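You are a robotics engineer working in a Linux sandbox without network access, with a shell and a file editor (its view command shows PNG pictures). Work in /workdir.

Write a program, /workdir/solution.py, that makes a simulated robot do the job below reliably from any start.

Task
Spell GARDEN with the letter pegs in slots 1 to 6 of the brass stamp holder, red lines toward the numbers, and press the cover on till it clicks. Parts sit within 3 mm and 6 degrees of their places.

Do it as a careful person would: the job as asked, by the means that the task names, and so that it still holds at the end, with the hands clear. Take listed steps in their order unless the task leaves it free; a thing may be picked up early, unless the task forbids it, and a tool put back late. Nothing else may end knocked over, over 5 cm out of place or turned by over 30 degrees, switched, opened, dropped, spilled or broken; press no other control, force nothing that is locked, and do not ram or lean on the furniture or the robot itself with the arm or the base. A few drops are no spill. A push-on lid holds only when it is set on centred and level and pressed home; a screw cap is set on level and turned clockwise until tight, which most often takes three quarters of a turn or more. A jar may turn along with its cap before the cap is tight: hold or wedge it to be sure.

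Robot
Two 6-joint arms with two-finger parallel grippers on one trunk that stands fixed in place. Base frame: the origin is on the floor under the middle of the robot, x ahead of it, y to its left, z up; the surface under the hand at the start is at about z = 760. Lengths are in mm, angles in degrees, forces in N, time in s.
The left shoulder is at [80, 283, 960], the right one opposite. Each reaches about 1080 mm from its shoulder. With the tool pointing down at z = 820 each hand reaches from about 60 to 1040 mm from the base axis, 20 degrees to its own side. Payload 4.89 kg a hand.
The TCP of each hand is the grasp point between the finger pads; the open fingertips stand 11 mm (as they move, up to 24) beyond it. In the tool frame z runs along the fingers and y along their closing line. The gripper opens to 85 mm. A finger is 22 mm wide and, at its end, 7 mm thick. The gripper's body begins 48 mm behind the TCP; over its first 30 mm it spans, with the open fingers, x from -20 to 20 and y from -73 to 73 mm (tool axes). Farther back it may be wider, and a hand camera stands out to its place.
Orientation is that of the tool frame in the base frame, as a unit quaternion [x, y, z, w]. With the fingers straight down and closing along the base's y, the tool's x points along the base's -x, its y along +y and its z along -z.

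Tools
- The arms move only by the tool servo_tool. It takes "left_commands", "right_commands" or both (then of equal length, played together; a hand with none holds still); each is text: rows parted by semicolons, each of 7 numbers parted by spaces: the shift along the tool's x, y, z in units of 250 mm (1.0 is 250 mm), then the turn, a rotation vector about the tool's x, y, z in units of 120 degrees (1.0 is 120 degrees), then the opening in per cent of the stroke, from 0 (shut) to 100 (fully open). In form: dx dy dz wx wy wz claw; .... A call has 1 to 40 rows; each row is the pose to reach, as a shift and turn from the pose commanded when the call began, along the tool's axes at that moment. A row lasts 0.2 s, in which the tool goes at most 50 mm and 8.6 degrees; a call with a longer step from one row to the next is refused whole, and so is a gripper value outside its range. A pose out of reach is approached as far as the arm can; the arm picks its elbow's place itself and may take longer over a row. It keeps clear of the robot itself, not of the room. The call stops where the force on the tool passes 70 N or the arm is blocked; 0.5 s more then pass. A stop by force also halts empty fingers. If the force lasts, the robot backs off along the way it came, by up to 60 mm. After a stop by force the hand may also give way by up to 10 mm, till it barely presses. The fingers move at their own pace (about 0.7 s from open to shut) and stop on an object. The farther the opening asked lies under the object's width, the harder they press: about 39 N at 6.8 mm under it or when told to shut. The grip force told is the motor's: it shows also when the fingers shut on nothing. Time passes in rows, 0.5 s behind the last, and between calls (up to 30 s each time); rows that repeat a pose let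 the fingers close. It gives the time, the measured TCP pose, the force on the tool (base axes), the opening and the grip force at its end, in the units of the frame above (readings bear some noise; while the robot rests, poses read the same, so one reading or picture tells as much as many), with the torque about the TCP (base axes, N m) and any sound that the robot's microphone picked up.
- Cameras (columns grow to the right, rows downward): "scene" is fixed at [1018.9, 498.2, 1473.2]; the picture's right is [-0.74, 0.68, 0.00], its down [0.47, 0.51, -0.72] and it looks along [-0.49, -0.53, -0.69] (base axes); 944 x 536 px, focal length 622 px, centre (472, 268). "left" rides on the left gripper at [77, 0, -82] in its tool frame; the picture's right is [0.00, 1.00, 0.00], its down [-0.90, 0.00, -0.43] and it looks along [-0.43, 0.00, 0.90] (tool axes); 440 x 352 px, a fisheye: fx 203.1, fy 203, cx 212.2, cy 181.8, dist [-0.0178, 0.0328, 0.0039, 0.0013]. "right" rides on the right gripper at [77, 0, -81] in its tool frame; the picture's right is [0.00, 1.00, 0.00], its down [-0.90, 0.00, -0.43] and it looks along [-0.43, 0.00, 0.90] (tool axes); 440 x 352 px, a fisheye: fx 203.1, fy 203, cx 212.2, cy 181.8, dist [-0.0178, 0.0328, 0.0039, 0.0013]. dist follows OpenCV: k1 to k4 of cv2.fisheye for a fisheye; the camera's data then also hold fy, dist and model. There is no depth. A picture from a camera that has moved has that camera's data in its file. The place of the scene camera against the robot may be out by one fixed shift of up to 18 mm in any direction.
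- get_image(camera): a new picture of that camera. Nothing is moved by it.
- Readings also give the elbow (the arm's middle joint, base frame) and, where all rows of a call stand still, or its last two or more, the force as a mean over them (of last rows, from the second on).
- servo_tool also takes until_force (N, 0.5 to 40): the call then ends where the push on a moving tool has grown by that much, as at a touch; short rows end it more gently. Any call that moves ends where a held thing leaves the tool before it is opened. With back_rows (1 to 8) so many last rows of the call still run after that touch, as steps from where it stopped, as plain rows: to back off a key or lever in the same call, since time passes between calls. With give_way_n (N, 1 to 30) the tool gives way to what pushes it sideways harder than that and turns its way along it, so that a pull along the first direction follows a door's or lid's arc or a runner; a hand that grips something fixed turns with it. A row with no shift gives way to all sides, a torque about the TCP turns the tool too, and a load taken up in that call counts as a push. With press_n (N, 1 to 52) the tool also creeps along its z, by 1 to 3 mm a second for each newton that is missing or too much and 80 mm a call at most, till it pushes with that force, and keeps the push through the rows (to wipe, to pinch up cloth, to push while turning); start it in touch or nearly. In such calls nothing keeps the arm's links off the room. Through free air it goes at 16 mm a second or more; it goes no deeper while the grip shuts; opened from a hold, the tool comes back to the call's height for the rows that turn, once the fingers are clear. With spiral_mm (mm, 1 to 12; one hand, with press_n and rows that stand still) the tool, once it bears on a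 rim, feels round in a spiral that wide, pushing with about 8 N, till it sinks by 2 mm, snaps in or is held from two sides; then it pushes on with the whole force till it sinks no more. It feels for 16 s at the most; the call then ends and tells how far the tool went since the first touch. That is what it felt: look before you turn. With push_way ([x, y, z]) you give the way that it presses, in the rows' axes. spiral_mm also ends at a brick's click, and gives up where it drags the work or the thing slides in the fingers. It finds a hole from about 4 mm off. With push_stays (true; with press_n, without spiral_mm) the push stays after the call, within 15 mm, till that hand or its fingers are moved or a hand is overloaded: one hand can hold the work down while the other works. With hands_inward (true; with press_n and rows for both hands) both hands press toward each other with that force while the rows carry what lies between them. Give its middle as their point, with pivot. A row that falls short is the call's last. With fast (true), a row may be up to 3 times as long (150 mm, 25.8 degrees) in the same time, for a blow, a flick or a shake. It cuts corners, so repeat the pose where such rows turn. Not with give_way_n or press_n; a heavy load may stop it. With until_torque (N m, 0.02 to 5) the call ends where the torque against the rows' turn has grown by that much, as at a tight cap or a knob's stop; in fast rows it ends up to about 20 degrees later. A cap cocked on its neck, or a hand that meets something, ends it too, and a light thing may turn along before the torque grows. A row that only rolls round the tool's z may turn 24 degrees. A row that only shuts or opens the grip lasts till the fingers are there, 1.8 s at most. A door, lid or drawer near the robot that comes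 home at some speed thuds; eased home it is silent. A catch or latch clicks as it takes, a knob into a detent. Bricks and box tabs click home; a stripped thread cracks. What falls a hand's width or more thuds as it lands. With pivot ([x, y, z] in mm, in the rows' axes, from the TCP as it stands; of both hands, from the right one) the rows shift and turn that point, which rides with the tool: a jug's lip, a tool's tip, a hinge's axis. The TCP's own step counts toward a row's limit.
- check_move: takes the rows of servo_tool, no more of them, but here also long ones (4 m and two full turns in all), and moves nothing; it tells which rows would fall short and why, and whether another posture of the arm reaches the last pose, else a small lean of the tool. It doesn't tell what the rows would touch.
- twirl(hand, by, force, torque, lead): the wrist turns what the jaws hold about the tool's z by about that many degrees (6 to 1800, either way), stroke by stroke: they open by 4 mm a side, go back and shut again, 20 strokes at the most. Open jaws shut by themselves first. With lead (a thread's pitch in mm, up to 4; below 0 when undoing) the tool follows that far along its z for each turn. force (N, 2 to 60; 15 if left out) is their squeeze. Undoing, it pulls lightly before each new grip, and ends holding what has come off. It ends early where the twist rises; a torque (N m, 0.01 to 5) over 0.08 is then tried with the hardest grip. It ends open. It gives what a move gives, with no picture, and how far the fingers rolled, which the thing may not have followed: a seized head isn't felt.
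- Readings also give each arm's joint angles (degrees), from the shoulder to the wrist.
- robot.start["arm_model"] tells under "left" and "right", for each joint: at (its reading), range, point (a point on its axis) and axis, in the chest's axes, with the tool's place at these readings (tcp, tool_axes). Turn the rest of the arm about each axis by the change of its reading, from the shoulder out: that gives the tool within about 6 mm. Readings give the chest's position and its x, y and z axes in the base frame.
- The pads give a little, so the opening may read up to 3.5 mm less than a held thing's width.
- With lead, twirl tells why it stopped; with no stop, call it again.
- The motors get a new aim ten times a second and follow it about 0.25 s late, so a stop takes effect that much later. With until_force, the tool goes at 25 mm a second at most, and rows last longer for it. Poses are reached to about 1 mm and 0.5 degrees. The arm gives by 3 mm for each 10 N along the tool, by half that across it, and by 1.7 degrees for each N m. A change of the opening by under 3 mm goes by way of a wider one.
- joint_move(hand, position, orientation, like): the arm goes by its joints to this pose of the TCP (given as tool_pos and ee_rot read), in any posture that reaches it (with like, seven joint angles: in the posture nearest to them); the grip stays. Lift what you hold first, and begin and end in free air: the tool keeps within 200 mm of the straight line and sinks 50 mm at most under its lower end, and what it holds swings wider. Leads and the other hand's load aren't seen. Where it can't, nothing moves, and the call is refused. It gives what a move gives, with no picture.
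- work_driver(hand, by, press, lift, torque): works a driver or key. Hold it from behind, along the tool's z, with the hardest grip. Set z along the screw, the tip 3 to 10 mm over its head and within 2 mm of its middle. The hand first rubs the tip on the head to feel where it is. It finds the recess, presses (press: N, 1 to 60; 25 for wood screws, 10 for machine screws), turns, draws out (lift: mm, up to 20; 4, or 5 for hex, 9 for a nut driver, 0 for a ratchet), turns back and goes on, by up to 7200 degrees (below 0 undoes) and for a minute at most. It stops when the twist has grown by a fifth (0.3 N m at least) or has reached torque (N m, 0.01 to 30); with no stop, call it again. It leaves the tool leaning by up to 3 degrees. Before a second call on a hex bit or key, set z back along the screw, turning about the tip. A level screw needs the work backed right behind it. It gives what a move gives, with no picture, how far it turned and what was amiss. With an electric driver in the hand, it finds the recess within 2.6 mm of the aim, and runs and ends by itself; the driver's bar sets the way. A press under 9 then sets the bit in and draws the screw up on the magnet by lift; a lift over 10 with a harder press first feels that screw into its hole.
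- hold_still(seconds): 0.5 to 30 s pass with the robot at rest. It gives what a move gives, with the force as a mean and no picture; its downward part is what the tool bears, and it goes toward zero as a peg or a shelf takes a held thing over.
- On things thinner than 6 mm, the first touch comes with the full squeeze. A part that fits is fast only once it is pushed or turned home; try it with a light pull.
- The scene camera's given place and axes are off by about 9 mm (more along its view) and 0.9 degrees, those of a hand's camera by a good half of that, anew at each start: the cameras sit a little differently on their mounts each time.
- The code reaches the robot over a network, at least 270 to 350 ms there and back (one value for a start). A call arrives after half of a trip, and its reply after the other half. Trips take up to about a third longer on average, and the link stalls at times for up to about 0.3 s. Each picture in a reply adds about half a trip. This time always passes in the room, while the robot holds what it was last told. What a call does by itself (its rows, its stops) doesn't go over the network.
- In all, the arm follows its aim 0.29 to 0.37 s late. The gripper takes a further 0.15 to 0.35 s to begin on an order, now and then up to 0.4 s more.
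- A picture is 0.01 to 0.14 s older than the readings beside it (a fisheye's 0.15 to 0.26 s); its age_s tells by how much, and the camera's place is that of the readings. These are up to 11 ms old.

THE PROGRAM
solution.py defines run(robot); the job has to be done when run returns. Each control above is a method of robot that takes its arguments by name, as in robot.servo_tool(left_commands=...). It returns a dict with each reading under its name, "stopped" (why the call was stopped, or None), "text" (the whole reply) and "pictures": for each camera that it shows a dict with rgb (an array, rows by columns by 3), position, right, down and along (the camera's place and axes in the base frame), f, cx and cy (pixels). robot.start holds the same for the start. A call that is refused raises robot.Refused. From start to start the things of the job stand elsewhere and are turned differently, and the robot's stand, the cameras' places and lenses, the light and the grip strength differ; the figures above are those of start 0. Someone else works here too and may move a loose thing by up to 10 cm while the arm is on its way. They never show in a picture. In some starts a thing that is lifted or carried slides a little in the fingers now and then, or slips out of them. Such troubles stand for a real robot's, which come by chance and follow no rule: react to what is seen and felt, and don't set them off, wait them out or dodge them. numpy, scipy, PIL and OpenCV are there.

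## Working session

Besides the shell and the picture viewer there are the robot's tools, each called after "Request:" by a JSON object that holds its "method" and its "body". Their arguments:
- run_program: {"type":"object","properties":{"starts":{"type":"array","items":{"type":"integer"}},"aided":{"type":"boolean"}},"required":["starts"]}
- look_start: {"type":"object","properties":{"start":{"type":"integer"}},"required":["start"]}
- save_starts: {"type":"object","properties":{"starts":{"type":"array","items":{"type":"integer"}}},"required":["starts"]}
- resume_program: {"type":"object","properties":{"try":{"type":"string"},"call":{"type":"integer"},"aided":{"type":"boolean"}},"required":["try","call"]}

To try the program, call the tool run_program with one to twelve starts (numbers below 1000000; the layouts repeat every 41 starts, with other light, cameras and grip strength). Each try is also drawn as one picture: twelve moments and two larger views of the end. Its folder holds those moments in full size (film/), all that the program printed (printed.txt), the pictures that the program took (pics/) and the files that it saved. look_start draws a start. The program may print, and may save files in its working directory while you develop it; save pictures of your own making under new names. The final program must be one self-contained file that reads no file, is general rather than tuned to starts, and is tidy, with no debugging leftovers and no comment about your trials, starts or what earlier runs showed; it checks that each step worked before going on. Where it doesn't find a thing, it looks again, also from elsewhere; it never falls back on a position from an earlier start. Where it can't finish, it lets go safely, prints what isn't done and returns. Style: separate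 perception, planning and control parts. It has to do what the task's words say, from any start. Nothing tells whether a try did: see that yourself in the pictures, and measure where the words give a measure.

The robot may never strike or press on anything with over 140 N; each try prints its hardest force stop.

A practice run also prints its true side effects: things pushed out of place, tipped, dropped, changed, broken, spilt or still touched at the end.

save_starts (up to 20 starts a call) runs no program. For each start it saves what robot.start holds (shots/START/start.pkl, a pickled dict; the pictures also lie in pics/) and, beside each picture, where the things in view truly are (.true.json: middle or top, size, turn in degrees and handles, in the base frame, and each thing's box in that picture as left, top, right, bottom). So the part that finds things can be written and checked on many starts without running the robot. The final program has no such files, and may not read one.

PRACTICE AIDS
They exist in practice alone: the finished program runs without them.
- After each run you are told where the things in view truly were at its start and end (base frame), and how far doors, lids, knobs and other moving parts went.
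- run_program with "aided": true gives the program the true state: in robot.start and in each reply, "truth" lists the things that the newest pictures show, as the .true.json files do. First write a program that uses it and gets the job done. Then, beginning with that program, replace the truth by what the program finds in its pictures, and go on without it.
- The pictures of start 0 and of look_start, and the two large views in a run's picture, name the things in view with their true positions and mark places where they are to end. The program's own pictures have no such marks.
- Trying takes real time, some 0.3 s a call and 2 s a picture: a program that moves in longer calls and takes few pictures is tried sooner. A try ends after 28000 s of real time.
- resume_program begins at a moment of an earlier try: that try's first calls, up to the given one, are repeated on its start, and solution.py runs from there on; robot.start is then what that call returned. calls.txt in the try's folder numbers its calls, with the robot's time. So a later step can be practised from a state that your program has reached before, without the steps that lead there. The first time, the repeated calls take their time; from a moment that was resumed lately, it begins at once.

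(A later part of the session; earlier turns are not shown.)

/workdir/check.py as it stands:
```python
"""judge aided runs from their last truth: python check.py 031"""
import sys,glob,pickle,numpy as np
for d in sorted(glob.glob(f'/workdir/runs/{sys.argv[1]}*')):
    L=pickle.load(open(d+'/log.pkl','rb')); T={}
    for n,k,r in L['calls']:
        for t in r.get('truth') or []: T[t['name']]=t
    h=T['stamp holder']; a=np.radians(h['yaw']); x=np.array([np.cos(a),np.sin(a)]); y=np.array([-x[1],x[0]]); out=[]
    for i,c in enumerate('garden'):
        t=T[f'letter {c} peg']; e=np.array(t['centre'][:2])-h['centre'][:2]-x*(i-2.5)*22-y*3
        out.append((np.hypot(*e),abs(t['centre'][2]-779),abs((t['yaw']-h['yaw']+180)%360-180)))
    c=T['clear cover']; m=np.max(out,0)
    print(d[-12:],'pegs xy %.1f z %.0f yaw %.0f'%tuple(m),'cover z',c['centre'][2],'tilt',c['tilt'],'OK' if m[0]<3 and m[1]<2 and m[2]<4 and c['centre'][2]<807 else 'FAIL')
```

Request:
{"method": "run_program", "body": {"starts": [135,136,137,138,139,140,141,142,143,144,145,146], "aided": true}}

```text
start 135: the program ran to its end; ended at 440 s after 185 calls; force stops 0; side effects: none; picture: runs/047_start135/film.png
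truly, at the start (base frame, mm): stamp holder middle [638.0, 167.0, 777.0], turned 25.0 degrees; letter g peg middle [561.0, 518.0, 773.0], turned -33.0 degrees; letter a peg middle [692.0, 328.0, 786.0], turned -95.0 degrees; letter r peg middle [521.0, -31.0, 786.0], turned 180.0 degrees; letter d peg middle [551.0, 291.0, 786.0], turned 81.0 degrees; letter e peg middle [621.0, 335.0, 786.0], turned 57.0 degrees; letter n peg middle [520.0, -152.0, 786.0], turned 34.0 degrees; clear cover middle [653.0, -187.0, 789.0], turned 103.0 degrees; letter t peg middle [608.0, 401.0, 786.0], turned 0.0 degrees; letter b peg middle [563.0, -71.0, 786.0], turned 92.0 degrees; letter s peg middle [674.0, 374.0, 786.0], turned -179.0 degrees; second letter board middle [618.0, -72.0, 764.0], turned -91.0 degrees; first letter board middle [616.0, 370.0, 764.0], turned -84.0 degrees; square acrylic block middle [802.0, -21.0, 770.0], turned -77.0 degrees; long lettering stamp middle [802.0, -21.0, 764.0], turned 103.0 degrees
truly, at the end (base frame, mm): stamp holder middle [638.0, 167.0, 777.0], turned 24.0 degrees; letter g peg middle [587.0, 147.0, 779.0], turned 24.0 degrees; letter a peg middle [607.0, 156.0, 779.0], turned 24.0 degrees; letter r peg middle [627.0, 165.0, 779.0], turned 24.0 degrees; letter d peg middle [647.0, 175.0, 779.0], turned 24.0 degrees; letter e peg middle [667.0, 183.0, 779.0], turned 24.0 degrees; letter n peg middle [687.0, 193.0, 779.0], turned 24.0 degrees; clear cover middle [637.0, 170.0, 805.0], turned 24.0 degrees; letter t peg middle [608.0, 401.0, 786.0], turned 0.0 degrees; first letter board middle [616.0, 370.0, 764.0], turned -84.0 degrees; letter s peg middle [674.0, 374.0, 786.0], turned -179.0 degrees; white tag middle [790.0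, -460.0, 760.0], turned -96.0 degrees; heat tool switch middle [910.0, -471.0, 820.0], slid to 0.0 (shut 0.0, open 12.0)
truly, parts that move: heat tool switch slides from 0 (shut) to 12 (open) mm: 0 at the start, 0 to 0 on the way, 0 at the end
GARDEN is set and the cover has clicked on.

start 136: the program ran to its end; ended at 508 s after 206 calls; force stops 0; side effects: none; picture: runs/047_start136/film.png
truly, at the start (base frame, mm): stamp holder middle [624.0, 72.0, 777.0], turned -28.0 degrees; letter g peg middle [716.0, 244.0, 786.0], turned -67.0 degrees; letter a peg middle [477.0, 305.0, 770.0], turned -4.0 degrees; letter r peg middle [534.0, -107.0, 786.0], turned -146.0 degrees; letter d peg middle [569.0, 299.0, 786.0], turned -169.0 degrees; letter e peg middle [555.0, 471.0, 770.0], turned 78.0 degrees; letter n peg middle [649.0, -92.0, 786.0], turned -165.0 degrees; clear cover middle [651.0, -237.0, 789.0], turned 111.0 degrees; letter b peg middle [569.0, -156.0, 786.0], turned 96.0 degrees; second letter board middle [624.0, -154.0, 764.0], turned -87.0 degrees; letter t peg middle [621.0, 348.0, 786.0], turned -2.0 degrees; first letter board middle [628.0, 316.0, 764.0], turned -86.0 degrees; letter s peg middle [686.0, 319.0, 786.0], turned 179.0 degrees; square acrylic block middle [802.0, -72.0, 770.0], turned -77.0 degrees; long lettering stamp middle [802.0, -72.0, 764.0], turned 103.0 degrees; ink pad lid middle [864.0, -178.0, 766.0], turned -4.0 degrees
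truly, at the end (base frame, mm): stamp holder middle [624.0, 72.0, 777.0], turned -28.0 degrees; letter g peg middle [576.0, 100.0, 779.0], turned -27.0 degrees; letter a peg middle [596.0, 90.0, 779.0], turned -27.0 degrees; letter r peg middle [616.0, 80.0, 779.0], turned -27.0 degrees; letter d peg middle [635.0, 70.0, 779.0], turned -28.0 degrees; letter e peg middle [655.0, 60.0, 779.0], turned -28.0 degrees; letter n peg middle [674.0, 49.0, 779.0], turned -28.0 degrees; clear cover middle [625.0, 75.0, 805.0], turned 153.0 degrees; letter t peg middle [621.0, 348.0, 786.0], turned -2.0 degrees; first letter board middle [628.0, 316.0, 764.0], turned -86.0 degrees; letter s peg middle [686.0, 319.0, 786.0], turned 179.0 degrees; white tag middle [790.0, -510.0, 760.0], turned -96.0 degrees; letter b peg middle [569.0, -156.0, 786.0], turned 96.0 degrees; heat tool switch middle [910.0, -521.0, 820.0], slid to 0.0 (shut 0.0, open 12.0)
truly, parts that move: heat tool switch slides from 0 (shut) to 12 (open) mm: 0 at the start, 0 to 0 on the way, 0 at the end
GARDEN is set and the cover has clicked on.

start 137: the program ran to its end; ended at 502 s after 208 calls; force stops 0; side effects: none; picture: runs/047_start137/film.png
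truly, at the start (base frame, mm): stamp holder middle [636.0, -61.0, 777.0], turned -145.0 degrees; letter g peg middle [701.0, 45.0, 770.0], turned -93.0 degrees; letter a peg middle [552.0, 215.0, 786.0], turned 72.0 degrees; letter r peg middle [521.0, -229.0, 786.0], turned 163.0 degrees; letter d peg middle [664.0, 57.0, 778.0], turned 6.0 degrees; letter e peg middle [763.0, 201.0, 772.0], turned 0.0 degrees; letter n peg middle [519.0, -331.0, 786.0], turned -145.0 degrees; clear cover middle [650.0, -381.0, 789.0], turned 66.0 degrees; letter b peg middle [535.0, -275.0, 786.0], turned 94.0 degrees; second letter board middle [590.0, -274.0, 764.0], turned -89.0 degrees; letter t peg middle [620.0, 216.0, 786.0], turned -3.0 degrees; letter s peg middle [684.0, 185.0, 786.0], turned 178.0 degrees; first letter board middle [626.0, 184.0, 764.0], turned -87.0 degrees; square acrylic block middle [802.0, -222.0, 770.0], turned -77.0 degrees; long lettering stamp middle [802.0, -222.0, 764.0], turned 103.0 degrees; ink pad lid middle [864.0, -328.0, 766.0], turned -4.0 degrees
truly, at the end (base frame, mm): stamp holder middle [636.0, -61.0, 777.0], turned -145.0 degrees; letter g peg middle [683.0, -32.0, 779.0], turned -145.0 degrees; letter a peg middle [665.0, -45.0, 779.0], turned -145.0 degrees; letter r peg middle [647.0, -57.0, 779.0], turned -145.0 degrees; letter d peg middle [629.0, -70.0, 779.0], turned -145.0 degrees; letter e peg middle [611.0, -83.0, 779.0], turned -144.0 degrees; letter n peg middle [593.0, -96.0, 779.0], turned -145.0 degrees; clear cover middle [638.0, -64.0, 805.0], turned 35.0 degrees; letter b peg middle [535.0, -275.0, 786.0], turned 94.0 degrees; second letter board middle [590.0, -274.0, 764.0], turned -89.0 degrees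; white tag middle [790.0, -660.0, 760.0], turned -96.0 degrees; letter t peg middle [620.0, 216.0, 786.0], turned -3.0 degrees; first letter board middle [626.0, 184.0, 764.0], turned -87.0 degrees; letter s peg middle [684.0, 185.0, 786.0], turned 178.0 degrees
GARDEN is set and the cover has clicked on.

start 138: the program ran to its end; ended at 600 s after 236 calls; force stops 0; side effects: none; picture: runs/047_start138/film.png
truly, at the start (base frame, mm): stamp holder middle [625.0, 8.0, 777.0], turned -165.0 degrees; letter g peg middle [610.0, 205.0, 786.0], turned 59.0 degrees; letter a peg middle [537.0, 204.0, 786.0], turned -106.0 degrees; letter r peg middle [593.0, -53.0, 770.0], turned -64.0 degrees; letter d peg middle [554.0, 341.0, 786.0], turned 111.0 degrees; letter e peg middle [665.0, 378.0, 786.0], turned -95.0 degrees; letter n peg middle [671.0, -50.0, 770.0], turned 100.0 degrees; clear cover middle [652.0, -304.0, 789.0], turned -61.0 degrees; letter b peg middle [562.0, -186.0, 786.0], turned 91.0 degrees; second letter board middle [617.0, -188.0, 764.0], turned -92.0 degrees; letter t peg middle [595.0, 313.0, 786.0], turned -4.0 degrees; square acrylic block middle [802.0, -122.0, 770.0], turned -77.0 degrees; long lettering stamp middle [802.0, -122.0, 764.0], turned 103.0 degrees; letter s peg middle [659.0, 281.0, 786.0], turned 177.0 degrees; first letter board middle [601.0, 281.0, 764.0], turned -88.0 degrees; ink pad lid middle [864.0, -228.0, 766.0], turned -4.0 degrees
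truly, at the end (base frame, mm): stamp holder middle [625.0, 8.0, 777.0], turned -165.0 degrees; letter g peg middle [679.0, 20.0, 779.0], turned -165.0 degrees; letter a peg middle [657.0, 14.0, 779.0], turned -165.0 degrees; letter r peg middle [636.0, 8.0, 779.0], turned -165.0 degrees; letter d peg middle [615.0, 2.0, 779.0], turned -165.0 degrees; letter e peg middle [594.0, -3.0, 779.0], turned -165.0 degrees; letter n peg middle [572.0, -10.0, 779.0], turned -165.0 degrees; clear cover middle [626.0, 5.0, 805.0], turned 15.0 degrees; letter t peg middle [595.0, 313.0, 786.0], turned -4.0 degrees; first letter board middle [601.0, 281.0, 764.0], turned -88.0 degrees; letter s peg middle [659.0, 281.0, 786.0], turned 177.0 degrees; white tag middle [790.0, -560.0, 760.0], turned -96.0 degrees; letter b peg middle [562.0, -186.0, 786.0], turned 91.0 degrees; second letter board middle [617.0, -188.0, 764.0], turned -92.0 degrees
truly, parts that move: heat tool switch slides from 0 (shut) to 12 (open) mm: 0 at the start, 0 to 0 on the way, 0 at the end
GARDEN is set and the cover has clicked on.

start 139: the program ran to its end; ended at 665 s after 257 calls; force stops 0; side effects: none; picture: runs/047_start139/film.png
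truly, at the start (base frame, mm): stamp holder middle [654.0, 23.0, 777.0], turned 166.0 degrees; letter g peg middle [518.0, 106.0, 786.0], turned -95.0 degrees; letter a peg middle [701.0, 286.0, 786.0], turned -88.0 degrees; letter r peg middle [566.0, -287.0, 786.0], turned 34.0 degrees; letter d peg middle [594.0, 341.0, 770.0], turned 118.0 degrees; letter e peg middle [664.0, 156.0, 786.0], turned -100.0 degrees; letter n peg middle [596.0, -388.0, 773.0], turned 175.0 degrees; clear cover middle [519.0, -188.0, 789.0], turned -90.0 degrees; letter t peg middle [607.0, 240.0, 786.0], turned -4.0 degrees; letter b peg middle [568.0, -240.0, 786.0], turned 90.0 degrees; letter s peg middle [671.0, 208.0, 786.0], turned 177.0 degrees; first letter board middle [613.0, 208.0, 764.0], turned -88.0 degrees; second letter board middle [623.0, -243.0, 764.0], turned -93.0 degrees; square acrylic block middle [802.0, -171.0, 770.0], turned -77.0 degrees; long lettering stamp middle [802.0, -171.0, 764.0], turned 103.0 degrees
truly, at the end (base frame, mm): stamp holder middle [654.0, 22.0, 777.0], turned 166.0 degrees; letter g peg middle [707.0, 6.0, 779.0], turned 167.0 degrees; letter a peg middle [685.0, 12.0, 779.0], turned 166.0 degrees; letter r peg middle [664.0, 17.0, 779.0], turned 166.0 degrees; letter d peg middle [643.0, 23.0, 779.0], turned 166.0 degrees; letter e peg middle [621.0, 27.0, 779.0], turned 166.0 degrees; letter n peg middle [600.0, 33.0, 779.0], turned 165.0 degrees; clear cover middle [653.0, 20.0, 805.0], turned -14.0 degrees; letter b peg middle [568.0, -240.0, 786.0], turned 90.0 degrees; letter t peg middle [607.0, 240.0, 786.0], turned -4.0 degrees; white tag middle [790.0, -610.0, 760.0], turned -96.0 degrees; second letter board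 middle [623.0, -243.0, 764.0], turned -93.0 degrees; first letter board middle [613.0, 208.0, 764.0], turned -88.0 degrees; letter s peg middle [671.0, 208.0, 786.0], turned 177.0 degrees
truly, parts that move: heat tool switch slides from 0 (shut) to 12 (open) mm: 0 at the start, 0 to 0 on the way, 0 at the end
set_letter: the left hand lost what it held
GARDEN is set and the cover has clicked on.

start 140: the program ran to its end; ended at 599 s after 235 calls; force stops 0; side effects: none; picture: runs/047_start140/film.png
truly, at the start (base frame, mm): stamp holder middle [703.0, 94.0, 777.0], turned 132.0 degrees; letter g peg middle [618.0, 392.0, 786.0], turned -5.0 degrees; letter a peg middle [756.0, 263.0, 786.0], turned 87.0 degrees; letter r peg middle [799.0, -233.0, 773.0], turned 97.0 degrees; letter d peg middle [676.0, 259.0, 786.0], turned -33.0 degrees; letter e peg middle [628.0, 433.0, 786.0], turned 130.0 degrees; letter n peg middle [646.0, -243.0, 786.0], turned 74.0 degrees; clear cover middle [699.0, -164.0, 793.0], turned -90.0 degrees; letter b peg middle [599.0, -164.0, 786.0], turned 93.0 degrees; second letter board middle [654.0, -164.0, 764.0], turned -90.0 degrees; letter t peg middle [673.0, 366.0, 786.0], turned -18.0 degrees; square acrylic block middle [852.0, -72.0, 770.0], turned -77.0 degrees; long lettering stamp middle [852.0, -72.0, 764.0], turned 103.0 degrees; first letter board middle [671.0, 334.0, 764.0], turned -102.0 degrees; letter s peg middle [728.0, 320.0, 786.0], turned 163.0 degrees; ink pad lid middle [914.0, -178.0, 766.0], turned -4.0 degrees
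truly, at the end (base frame, mm): stamp holder middle [636.0, 105.0, 777.0], turned 134.0 degrees; letter g peg middle [672.0, 63.0, 779.0], turned 133.0 degrees; letter a peg middle [656.0, 79.0, 779.0], turned 134.0 degrees; letter r peg middle [641.0, 95.0, 779.0], turned 134.0 degrees; letter d peg middle [626.0, 111.0, 779.0], turned 134.0 degrees; letter e peg middle [610.0, 127.0, 779.0], turned 134.0 degrees; letter n peg middle [595.0, 143.0, 779.0], turned 134.0 degrees; clear cover middle [633.0, 103.0, 805.0], turned -46.0 degrees; letter t peg middle [673.0, 366.0, 786.0], turned -18.0 degrees; first letter board middle [671.0, 334.0, 764.0], turned -102.0 degrees; letter s peg middle [728.0, 320.0, 786.0], turned 163.0 degrees; white tag middle [840.0, -510.0, 760.0], turned -96.0 degrees; letter b peg middle [599.0, -164.0, 786.0], turned 93.0 degrees; second letter board middle [654.0, -164.0, 764.0], turned -90.0 degrees
truly, parts that move: heat tool switch slides from 0 (shut) to 12 (open) mm: 0 at the start, 0 to 0 on the way, 0 at the end
GARDEN is set and the cover has clicked on.

start 141: the program ran to its end; ended at 549 s after 221 calls; force stops 0; side effects: none; picture: runs/047_start141/film.png
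truly, at the start (base frame, mm): stamp holder middle [681.0, 131.0, 777.0], turned 156.0 degrees; letter g peg middle [683.0, 369.0, 786.0], turned -2.0 degrees; letter a peg middle [754.0, 360.0, 786.0], turned 65.0 degrees; letter r peg middle [651.0, 68.0, 773.0], turned -2.0 degrees; letter d peg middle [584.0, 362.0, 786.0], turned 28.0 degrees; letter e peg middle [783.0, 262.0, 778.0], turned 41.0 degrees; letter n peg middle [704.0, -14.0, 786.0], turned -67.0 degrees; clear cover middle [716.0, -203.0, 789.0], turned -107.0 degrees; letter b peg middle [610.0, -89.0, 786.0], turned 91.0 degrees; letter t peg middle [660.0, 441.0, 786.0], turned -10.0 degrees; second letter board middle [665.0, -91.0, 764.0], turned -92.0 degrees; first letter board middle [663.0, 409.0, 764.0], turned -94.0 degrees; letter s peg middle [721.0, 403.0, 786.0], turned 171.0 degrees; square acrylic block middle [852.0, -22.0, 770.0], turned -77.0 degrees; long lettering stamp middle [852.0, -22.0, 764.0], turned 103.0 degrees
truly, at the end (base frame, mm): stamp holder middle [681.0, 131.0, 777.0], turned 156.0 degrees; letter g peg middle [730.0, 106.0, 779.0], turned 156.0 degrees; letter a peg middle [710.0, 115.0, 779.0], turned 156.0 degrees; letter r peg middle [690.0, 124.0, 779.0], turned 156.0 degrees; letter d peg middle [670.0, 133.0, 779.0], turned 156.0 degrees; letter e peg middle [649.0, 142.0, 779.0], turned 156.0 degrees; letter n peg middle [630.0, 151.0, 779.0], turned 157.0 degrees; clear cover middle [680.0, 128.0, 805.0], turned -24.0 degrees; letter t peg middle [660.0, 441.0, 786.0], turned -10.0 degrees; first letter board middle [663.0, 409.0, 764.0], turned -94.0 degrees; letter s peg middle [721.0, 403.0, 786.0], turned 171.0 degrees; white tag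 middle [840.0, -460.0, 760.0], turned -96.0 degrees
truly, parts that move: heat tool switch slides from 0 (shut) to 12 (open) mm: 0 at the start, 0 to 0 on the way, 0 at the end
GARDEN is set and the cover has clicked on.

start 142: the program ran to its end; ended at 550 s after 214 calls; force stops 0; side effects: none; picture: runs/047_start142/film.png
truly, at the start (base frame, mm): stamp holder middle [650.0, -58.0, 777.0], turned -21.0 degrees; letter g peg middle [624.0, 84.0, 770.0], turned -86.0 degrees; letter a peg middle [574.0, 59.0, 778.0], turned 88.0 degrees; letter r peg middle [609.0, -192.0, 786.0], turned -132.0 degrees; letter d peg middle [560.0, 213.0, 786.0], turned -111.0 degrees; letter e peg middle [633.0, 47.0, 778.0], turned -172.0 degrees; letter n peg middle [702.0, -191.0, 786.0], turned -158.0 degrees; clear cover middle [745.0, -359.0, 789.0], turned 155.0 degrees; letter t peg middle [628.0, 244.0, 786.0], turned -16.0 degrees; letter s peg middle [684.0, 199.0, 786.0], turned 165.0 degrees; first letter board middle [627.0, 211.0, 764.0], turned -100.0 degrees; letter b peg middle [575.0, -290.0, 786.0], turned 93.0 degrees; second letter board middle [630.0, -290.0, 764.0], turned -90.0 degrees; square acrylic block middle [802.0, -222.0, 770.0], turned -77.0 degrees
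truly, at the end (base frame, mm): stamp holder middle [650.0, -56.0, 777.0], turned -21.0 degrees; letter g peg middle [600.0, -33.0, 779.0], turned -21.0 degrees; letter a peg middle [620.0, -41.0, 779.0], turned -21.0 degrees; letter r peg middle [641.0, -50.0, 779.0], turned -22.0 degrees; letter d peg middle [661.0, -57.0, 779.0], turned -22.0 degrees; letter e peg middle [682.0, -66.0, 779.0], turned -22.0 degrees; letter n peg middle [702.0, -73.0, 779.0], turned -21.0 degrees; clear cover middle [651.0, -53.0, 805.0], turned 158.0 degrees; letter b peg middle [575.0, -290.0, 786.0], turned 93.0 degrees; second letter board middle [630.0, -290.0, 764.0], turned -90.0 degrees; letter t peg middle [628.0, 244.0, 786.0], turned -16.0 degrees; white tag middle [790.0, -660.0, 760.0], turned -96.0 degrees; first letter board middle [627.0, 211.0, 764.0], turned -100.0 degrees; letter s peg middle [684.0, 199.0, 786.0], turned 165.0 degrees
GARDEN is set and the cover has clicked on.

start 143: the program ran to its end; ended at 863 s after 330 calls; force stops 0; side effects: none; picture: runs/047_start143/film.png
truly, at the start (base frame, mm): stamp holder middle [700.0, -75.0, 777.0], turned -89.0 degrees; letter g peg middle [730.0, 178.0, 770.0], turned 176.0 degrees; letter a peg middle [696.0, 74.0, 786.0], turned 165.0 degrees; letter r peg middle [585.0, -182.0, 778.0], turned -173.0 degrees; letter d peg middle [605.0, 252.0, 786.0], turned -111.0 degrees; letter e peg middle [645.0, 296.0, 773.0], turned 20.0 degrees; letter n peg middle [607.0, -305.0, 786.0], turned 177.0 degrees; clear cover middle [654.0, -328.0, 793.0], turned -81.0 degrees; letter b peg middle [555.0, -343.0, 786.0], turned 102.0 degrees; second letter board middle [610.0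, -335.0, 764.0], turned -81.0 degrees; letter t peg middle [603.0, 184.0, 786.0], turned -11.0 degrees; letter s peg middle [662.0, 145.0, 786.0], turned 170.0 degrees; first letter board middle [605.0, 152.0, 764.0], turned -95.0 degrees; square acrylic block middle [802.0, -222.0, 770.0], turned -77.0 degrees; long lettering stamp middle [802.0, -222.0, 764.0], turned 103.0 degrees; ink pad lid middle [864.0, -328.0, 766.0], turned -4.0 degrees
truly, at the end (base frame, mm): stamp holder middle [699.0, -75.0, 777.0], turned -89.0 degrees; letter g peg middle [702.0, -19.0, 779.0], turned -89.0 degrees; letter a peg middle [702.0, -42.0, 779.0], turned -89.0 degrees; letter r peg middle [702.0, -64.0, 779.0], turned -90.0 degrees; letter d peg middle [703.0, -86.0, 779.0], turned -89.0 degrees; letter e peg middle [703.0, -107.0, 779.0], turned -90.0 degrees; letter n peg middle [703.0, -130.0, 779.0], turned -89.0 degrees; clear cover middle [702.0, -75.0, 805.0], turned -90.0 degrees; letter b peg middle [555.0, -343.0, 786.0], turned 102.0 degrees; second letter board middle [610.0, -335.0, 764.0], turned -81.0 degrees; letter t peg middle [603.0, 184.0, 786.0], turned -11.0 degrees; first letter board middle [605.0, 152.0, 764.0], turned -95.0 degrees
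truly, parts that move: heat tool switch slides from 0 (shut) to 12 (open) mm: 0 at the start, 0 to 0 on the way, 0 at the end
GARDEN is set and the cover has clicked on.

start 144: the program ran to its end; ended at 678 s after 261 calls; force stops 0; side effects: none; picture: runs/047_start144/film.png
truly, at the start (base frame, mm): stamp holder middle [632.0, 7.0, 777.0], turned -179.0 degrees; letter g peg middle [481.0, 311.0, 770.0], turned -178.0 degrees; letter a peg middle [722.0, 394.0, 773.0], turned -7.0 degrees; letter r peg middle [756.0, -226.0, 773.0], turned -90.0 degrees; letter d peg middle [537.0, 190.0, 786.0], turned 156.0 degrees; letter e peg middle [663.0, 192.0, 786.0], turned 179.0 degrees; letter n peg middle [591.0, -274.0, 786.0], turned 7.0 degrees; clear cover middle [650.0, -142.0, 789.0], turned 99.0 degrees; letter t peg middle [618.0, 300.0, 786.0], turned -16.0 degrees; letter s peg middle [674.0, 256.0, 786.0], turned 165.0 degrees; first letter board middle [618.0, 268.0, 764.0], turned -100.0 degrees; letter b peg middle [557.0, -175.0, 786.0], turned 91.0 degrees; second letter board middle [612.0, -177.0, 764.0], turned -92.0 degrees; square acrylic block middle [802.0, -122.0, 770.0], turned -77.0 degrees; long lettering stamp middle [802.0, -122.0, 764.0], turned 103.0 degrees; ink pad lid middle [864.0, -228.0, 766.0], turned -4.0 degrees
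truly, at the end (base frame, mm): stamp holder middle [631.0, 11.0, 777.0], turned -180.0 degrees; letter g peg middle [685.0, 8.0, 779.0], turned -180.0 degrees; letter a peg middle [664.0, 8.0, 779.0], turned -180.0 degrees; letter r peg middle [642.0, 7.0, 779.0], turned -180.0 degrees; letter d peg middle [620.0, 7.0, 779.0], turned -180.0 degrees; letter e peg middle [598.0, 7.0, 779.0], turned -180.0 degrees; letter n peg middle [576.0, 7.0, 779.0], turned -180.0 degrees; clear cover middle [631.0, 8.0, 805.0], turned -179.0 degrees; letter t peg middle [618.0, 300.0, 786.0], turned -16.0 degrees; first letter board middle [618.0, 268.0, 764.0], turned -100.0 degrees; white tag middle [790.0, -560.0, 760.0], turned -96.0 degrees; letter s peg middle [674.0, 256.0, 786.0], turned 165.0 degrees; letter b peg middle [557.0, -175.0, 786.0], turned 91.0 degrees; second letter board middle [612.0, -177.0, 764.0], turned -92.0 degrees; heat tool switch middle [910.0, -571.0, 820.0], slid to 0.0 (shut 0.0, open 12.0)
truly, parts that move: heat tool switch slides from 0 (shut) to 12 (open) mm: 0 at the start, 0 to 0 on the way, 0 at the end
GARDEN is set and the cover has clicked on.

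start 145: the program ran to its end; ended at 616 s after 243 calls; force stops 0; side effects: none; picture: runs/047_start145/film.png
truly, at the start (base frame, mm): stamp holder middle [675.0, -81.0, 777.0], turned 137.0 degrees; letter g peg middle [645.0, 277.0, 786.0], turned -84.0 degrees; letter a peg middle [821.0, 232.0, 773.0], turned -169.0 degrees; letter r peg middle [605.0, -340.0, 786.0], turned 90.0 degrees; letter d peg middle [541.0, 110.0, 773.0], turned 93.0 degrees; letter e peg middle [707.0, 105.0, 786.0], turned 56.0 degrees; letter n peg middle [534.0, -193.0, 770.0], turned 174.0 degrees; clear cover middle [730.0, -309.0, 793.0], turned -85.0 degrees; letter t peg middle [680.0, 231.0, 786.0], turned -6.0 degrees; first letter board middle [685.0, 199.0, 764.0], turned -90.0 degrees; letter b peg middle [625.0, -290.0, 786.0], turned 93.0 degrees; letter s peg middle [743.0, 197.0, 786.0], turned 175.0 degrees; second letter board middle [680.0, -290.0, 764.0], turned -90.0 degrees; square acrylic block middle [852.0, -222.0, 770.0], turned -77.0 degrees; long lettering stamp middle [852.0, -222.0, 764.0], turned 103.0 degrees
truly, at the end (base frame, mm): stamp holder middle [675.0, -81.0, 777.0], turned 137.0 degrees; letter g peg middle [713.0, -120.0, 779.0], turned 137.0 degrees; letter a peg middle [697.0, -105.0, 779.0], turned 137.0 degrees; letter r peg middle [680.0, -91.0, 779.0], turned 138.0 degrees; letter d peg middle [664.0, -75.0, 779.0], turned 137.0 degrees; letter e peg middle [648.0, -61.0, 779.0], turned 137.0 degrees; letter n peg middle [632.0, -46.0, 779.0], turned 137.0 degrees; clear cover middle [673.0, -83.0, 805.0], turned -43.0 degrees; letter b peg middle [625.0, -290.0, 786.0], turned 93.0 degrees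; second letter board middle [680.0, -290.0, 764.0], turned -90.0 degrees; letter t peg middle [680.0, 231.0, 786.0], turned -6.0 degrees; white tag middle [840.0, -660.0, 760.0], turned -96.0 degrees; first letter board middle [685.0, 199.0, 764.0], turned -90.0 degrees
GARDEN is set and the cover has clicked on.

start 146: the program ran to its end; ended at 498 s after 200 calls; force stops 0; side effects: none; picture: runs/047_start146/film.png
truly, at the start (base frame, mm): stamp holder middle [655.0, -46.0, 777.0], turned -62.0 degrees; letter g peg middle [709.0, 154.0, 786.0], turned -130.0 degrees; letter a peg middle [546.0, 136.0, 786.0], turned -121.0 degrees; letter r peg middle [533.0, -242.0, 786.0], turned -30.0 degrees; letter d peg middle [743.0, 172.0, 778.0], turned 118.0 degrees; letter e peg middle [566.0, 281.0, 786.0], turned -111.0 degrees; letter n peg middle [481.0, -381.0, 773.0], turned 153.0 degrees; clear cover middle [698.0, -387.0, 789.0], turned -10.0 degrees; letter b peg middle [575.0, -290.0, 786.0], turned 93.0 degrees; second letter board middle [630.0, -290.0, 764.0], turned -90.0 degrees; letter t peg middle [622.0, 246.0, 786.0], turned -8.0 degrees; letter s peg middle [684.0, 210.0, 786.0], turned 173.0 degrees; first letter board middle [626.0, 214.0, 764.0], turned -92.0 degrees; square acrylic block middle [802.0, -222.0, 770.0], turned -77.0 degrees; long lettering stamp middle [802.0, -222.0, 764.0], turned 103.0 degrees; ink pad lid middle [864.0, -328.0, 766.0], turned -4.0 degrees
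truly, at the end (base frame, mm): stamp holder middle [655.0, -46.0, 777.0], turned -62.0 degrees; letter g peg middle [632.0, 4.0, 779.0], turned -62.0 degrees; letter a peg middle [642.0, -16.0, 779.0], turned -62.0 degrees; letter r peg middle [653.0, -35.0, 779.0], turned -62.0 degrees; letter d peg middle [663.0, -54.0, 779.0], turned -62.0 degrees; letter e peg middle [673.0, -73.0, 779.0], turned -61.0 degrees; letter n peg middle [684.0, -93.0, 779.0], turned -62.0 degrees; clear cover middle [658.0, -44.0, 805.0], turned -62.0 degrees; letter b peg middle [575.0, -290.0, 786.0], turned 93.0 degrees; second letter board middle [630.0, -290.0, 764.0], turned -90.0 degrees; letter t peg middle [622.0, 246.0, 786.0], turned -8.0 degrees; first letter board middle [626.0, 214.0, 764.0], turned -92.0 degrees; letter s peg middle [684.0, 210.0, 786.0], turned 173.0 degrees
set_cover: the right hand lost what it held
GARDEN is set and the cover has clicked on.
```

```bash
cd /workdir && python check.py 047; for d in runs/047_*; do echo == $d; sed -n '/> press_on/,$p' $d/notes.txt | grep -E "  \. .*(until_force': (3.0|12|25)|spiral)|PRINT s" | sed -E "s/err \[[^]]*\] //; s/M \[[^]]*\] //; s/'stopped.*//; s/the (right|left) tool went since the first touch//" | cut -c1-170; done; grep -c "press_n': 9" runs/047*/notes.txt | tr '\n' ' '
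```

```text
047_start135 pegs xy 0.9 z 0 yaw 0 cover z 805.0 tilt 0 OK
047_start136 pegs xy 1.0 z 0 yaw 1 cover z 805.0 tilt 0 OK
047_start137 pegs xy 1.0 z 0 yaw 1 cover z 805.0 tilt 0 OK
047_start138 pegs xy 1.1 z 0 yaw 0 cover z 805.0 tilt 0 OK
047_start139 pegs xy 1.3 z 0 yaw 1 cover z 805.0 tilt 0 OK
047_start140 pegs xy 1.0 z 0 yaw 1 cover z 805.0 tilt 0 OK
047_start141 pegs xy 0.7 z 0 yaw 1 cover z 805.0 tilt 0 OK
047_start142 pegs xy 1.0 z 0 yaw 1 cover z 805.0 tilt 0 OK
047_start143 pegs xy 1.4 z 0 yaw 1 cover z 805.0 tilt 0 OK
047_start144 pegs xy 1.0 z 0 yaw 0 cover z 805.0 tilt 0 OK
047_start145 pegs xy 1.1 z 0 yaw 1 cover z 805.0 tilt 0 OK
047_start146 pegs xy 0.7 z 0 yaw 1 cover z 805.0 tilt 0 OK
== runs/047_start135
 424.8       . right 11 {'until_force': 3.0} [636.7 169.5 847.6] F [0.3, -1.2, -0.5] w 23.4 41.2 [
 429.0       . right 3 {'press_n': 3.0, 'spiral_mm': 4} [636.6 170.2 834.3] F [-0.6, 0.6, -0.3] w 23.4 40.8 [': [0.0, 0.6, -12.8]', 'heard: snap', 
 431.1       . right 6 {'until_force': 12} [636.6 170.1 834.3] F [0.9, 0.3, 0.5] w 23.4 41.0 [
== runs/047_start136
 493.1       . right 11 {'until_force': 3.0} [625.9  75.  847.5] F [0.2, 0.6, -0.5] w 23.7 22.7 [
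 497.2       . right 3 {'press_n': 3.0, 'spiral_mm': 4} [625.9  75.5 834.5] F [-1.1, -0.5, 1.2] w 23.7 22.7 [': [-0.2, 0.2, -0.8]', 'heard: snap', 
 499.2       . right 7 {'until_force': 12} [625.8  75.3 834.5] F [-0.9, 0.9, 0.4] w 23.7 23.5 [
== runs/047_start137
 482.8       . right 11 {'until_force': 3.0} [638.  -62.7 849. ] F [0.1, -0.3, 0.7] w 24.1 24.1 [
 491.4       . right 3 {'press_n': 3.0, 'spiral_mm': 4} [639.2 -65.2 837.8] F [-0.7, 0.4, 0.4] w 24.1 23.8 [': [1.0, -2.4, -11.0]', 
 494.5       . right 8 {'until_force': 12} [638.8 -65.  835.6] F [-1.8, 2.0, 1.2] w 24.1 23.8 ['heard: snap', 
== runs/047_start138
 583.3       . right 11 {'until_force': 3.0} [627.7   3.7 850.9] F [-0.4, 0.0, 0.0] w 24.0 41.5 [
 589.0       . right 3 {'press_n': 3.0, 'spiral_mm': 4} [626.4   5.1 836.9] F [-0.9, 0.5, 0.2] w 24.0 41.9 [': [-1.1, 0.7, -14.2]', 
 592.1       . right 7 {'until_force': 12} [625.7   4.9 835.3] F [-2.3, -2.0, 1.3] w 24.0 41.5 ['heard: snap', 
== runs/047_start139
 654.7       . right 11 {'until_force': 3.0} [653.5  19.7 834.6] F [1.1, 2.0, 1.3] w 23.4 38.3 ['heard: snap', 
 657.2       . right 7 {'until_force': 12} [653.5  19.9 834.5] F [-0.6, 0.2, 1.0] w 23.4 38.9 [
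== runs/047_start140
 588.2       . right 11 {'until_force': 3.0} [633.8 103.4 835.6] F [0.6, 0.1, -1.7] w 24.2 24.6 ['heard: snap', 
 590.5       . right 7 {'until_force': 12} [633.8 103.4 835.6] F [0.4, -1.7, -0.1] w 24.2 25.4 [
== runs/047_start141
 534.0       . right 11 {'until_force': 3.0} [680.3 127.4 847.4] F [-0.4, 0.0, -0.4] w 23.7 22.7 [
 538.5       . right 3 {'press_n': 3.0, 'spiral_mm': 4} [679.5 127.6 833.7] F [-0.1, 0.7, 1.2] w 23.7 22.8 [': [-0.4, 0.5, -12.1]', 'heard: snap', 
 540.5       . right 6 {'until_force': 12} [679.5 127.6 833.7] F [0.4, -0.7, 0.8] w 23.7 22.3 [
== runs/047_start142
 534.8       . right 11 {'until_force': 3.0} [651.  -53.6 848. ] F [-0.1, -0.1, 0.1] w 23.7 22.5 [
 539.1       . right 3 {'press_n': 3.0, 'spiral_mm': 4} [650.9 -53.3 835. ] F [1.0, 0.8, 0.8] w 23.7 22.5 [': [-0.3, 0.4, -0.8]', 'heard: snap', 
 541.1       . right 7 {'until_force': 12} [650.9 -53.3 835. ] F [-0.3, 0.4, 1.3] w 23.7 22.7 [
== runs/047_start143
 847.2       . right 11 {'until_force': 3.0} [703.2 -74.3 849.3] F [-0.6, 0.1, -1.4] w 24.3 35.6 [
 852.9       . right 3 {'press_n': 3.0, 'spiral_mm': 4} [704.1 -74.8 834.9] F [0.7, -0.2, 0.5] w 24.3 35.6 [': [1.0, -0.2, -13.7]', 'heard: snap', 
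 854.9       . right 6 {'until_force': 12} [704.  -74.8 834.9] F [-0.5, 0.8, -0.1] w 24.3 35.6 [
== runs/047_start144
 595.1       . right 11 {'until_force': 3.0} [631.6   3.8 849.8] F [0.7, -0.1, 0.2] w 24.0 37.8 [
 613.7       . right 3 {'press_n': 3.0, 'spiral_mm': 4} [630.8   2.4 837.2] F [-0.5, -0.2, 0.1] w 24.0 37.8 [': [-0.9, -1.6, -12.4]', 
 616.7       . right 9 {'until_force': 12} [631.2   3.1 836.5] F [-0.8, -1.4, 1.1] w 24.0 37.7 [
 620.3       . right 11 {'until_force': 25} [632.    2.9 835.7] F [-0.2, -1.9, 2.7] w 24.0 37.7 [
 623.0       . right 7 {'until_force': 3.0} [632.3   2.8 836.6] F [0.7, -0.5, 0.2] w 24.0 37.8 [
 624.6       . right 12 {'until_force': 3.0} [632.9   2.8 837.8] F [0.2, -0.7, -0.8] w 24.0 37.7 [
 634.5       . right 3 {'press_n': 3.0, 'spiral_mm': 4} [632.6   0.4 834.4] F [-2.0, -1.7, 0.8] w 24.0 37.4 [': [-0.1, -2.2, -3.0]', 
 637.5       . right 8 {'until_force': 12} [632.3   3.4 833.9] F [-1.4, 2.0, 2.8] w 24.0 37.8 [
 641.0       . right 9 {'until_force': 25} [632.4   3.3 833.7] F [-3.7, -0.2, 1.7] w 24.0 36.6 [
 644.3       . right 5 {'until_force': 3.0} [632.4   5.1 835.3] F [0.2, 0.4, -0.9] w 23.1 37.7 [
 647.6       . right 12 {'until_force': 3.0} [632.3   5.3 852.9] F [0.3, 0.5, -1.5] w 23.1 37.2 []
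 658.8       . right 11 {'until_force': 3.0} [633.2   8.3 848.6] F [0.1, -0.6, 0.6] w 23.1 37.6 [
 667.0       . right 3 {'press_n': 3.0, 'spiral_mm': 4} [632.    8.7 835.9] F [-1.3, -0.1, 0.2] w 23.1 37.5 [': [-1.0, 0.4, -13.0]', 
 670.1       . right 8 {'until_force': 12} [631.    8.3 833.5] F [-2.5, -0.5, 1.6] w 23.4 37.7 ['heard: snap', 
== runs/047_start145
 603.0       . right 11 {'until_force': 3.0} [673.3 -82.1 844.8] F [-0.8, 0.7, -0.8] w 23.5 34.0 [
 606.5       . right 3 {'press_n': 3.0, 'spiral_mm': 4} [673.3 -82.3 834.2] F [-0.6, -0.4, 0.4] w 23.5 34.2 [': [-0.3, 0.0, -0.8]', 'heard: snap', 
 608.6       . right 7 {'until_force': 12} [673.3 -82.3 834.2] F [0.2, -0.9, 0.9] w 23.5 34.0 [
== runs/047_start146
 421.2  PRINT set_cover: the right hand lost what it held
 487.9       . right 11 {'until_force': 3.0} [658.7 -43.7 833.1] F [-0.8, 0.4, -2.7] w 23.6 25.0 ['heard: snap', 
 490.1       . right 7 {'until_force': 12} [658.6 -43.7 833.1] F [-0.7, -0.9, 1.3] w 23.6 25.0 [
runs/047_start135/notes.txt:0 runs/047_start136/notes.txt:0 runs/047_start137/notes.txt:0 runs/047_start138/notes.txt:0 runs/047_start139/notes.txt:0 runs/047_start140/notes.txt:0 runs/047_start141/notes.txt:0 runs/047_start142/notes.txt:1 runs/047_start143/notes.txt:0 runs/047_start144/notes.txt:0 runs/047_start145/notes.txt:0 runs/047_start146/notes.txt:0 
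```

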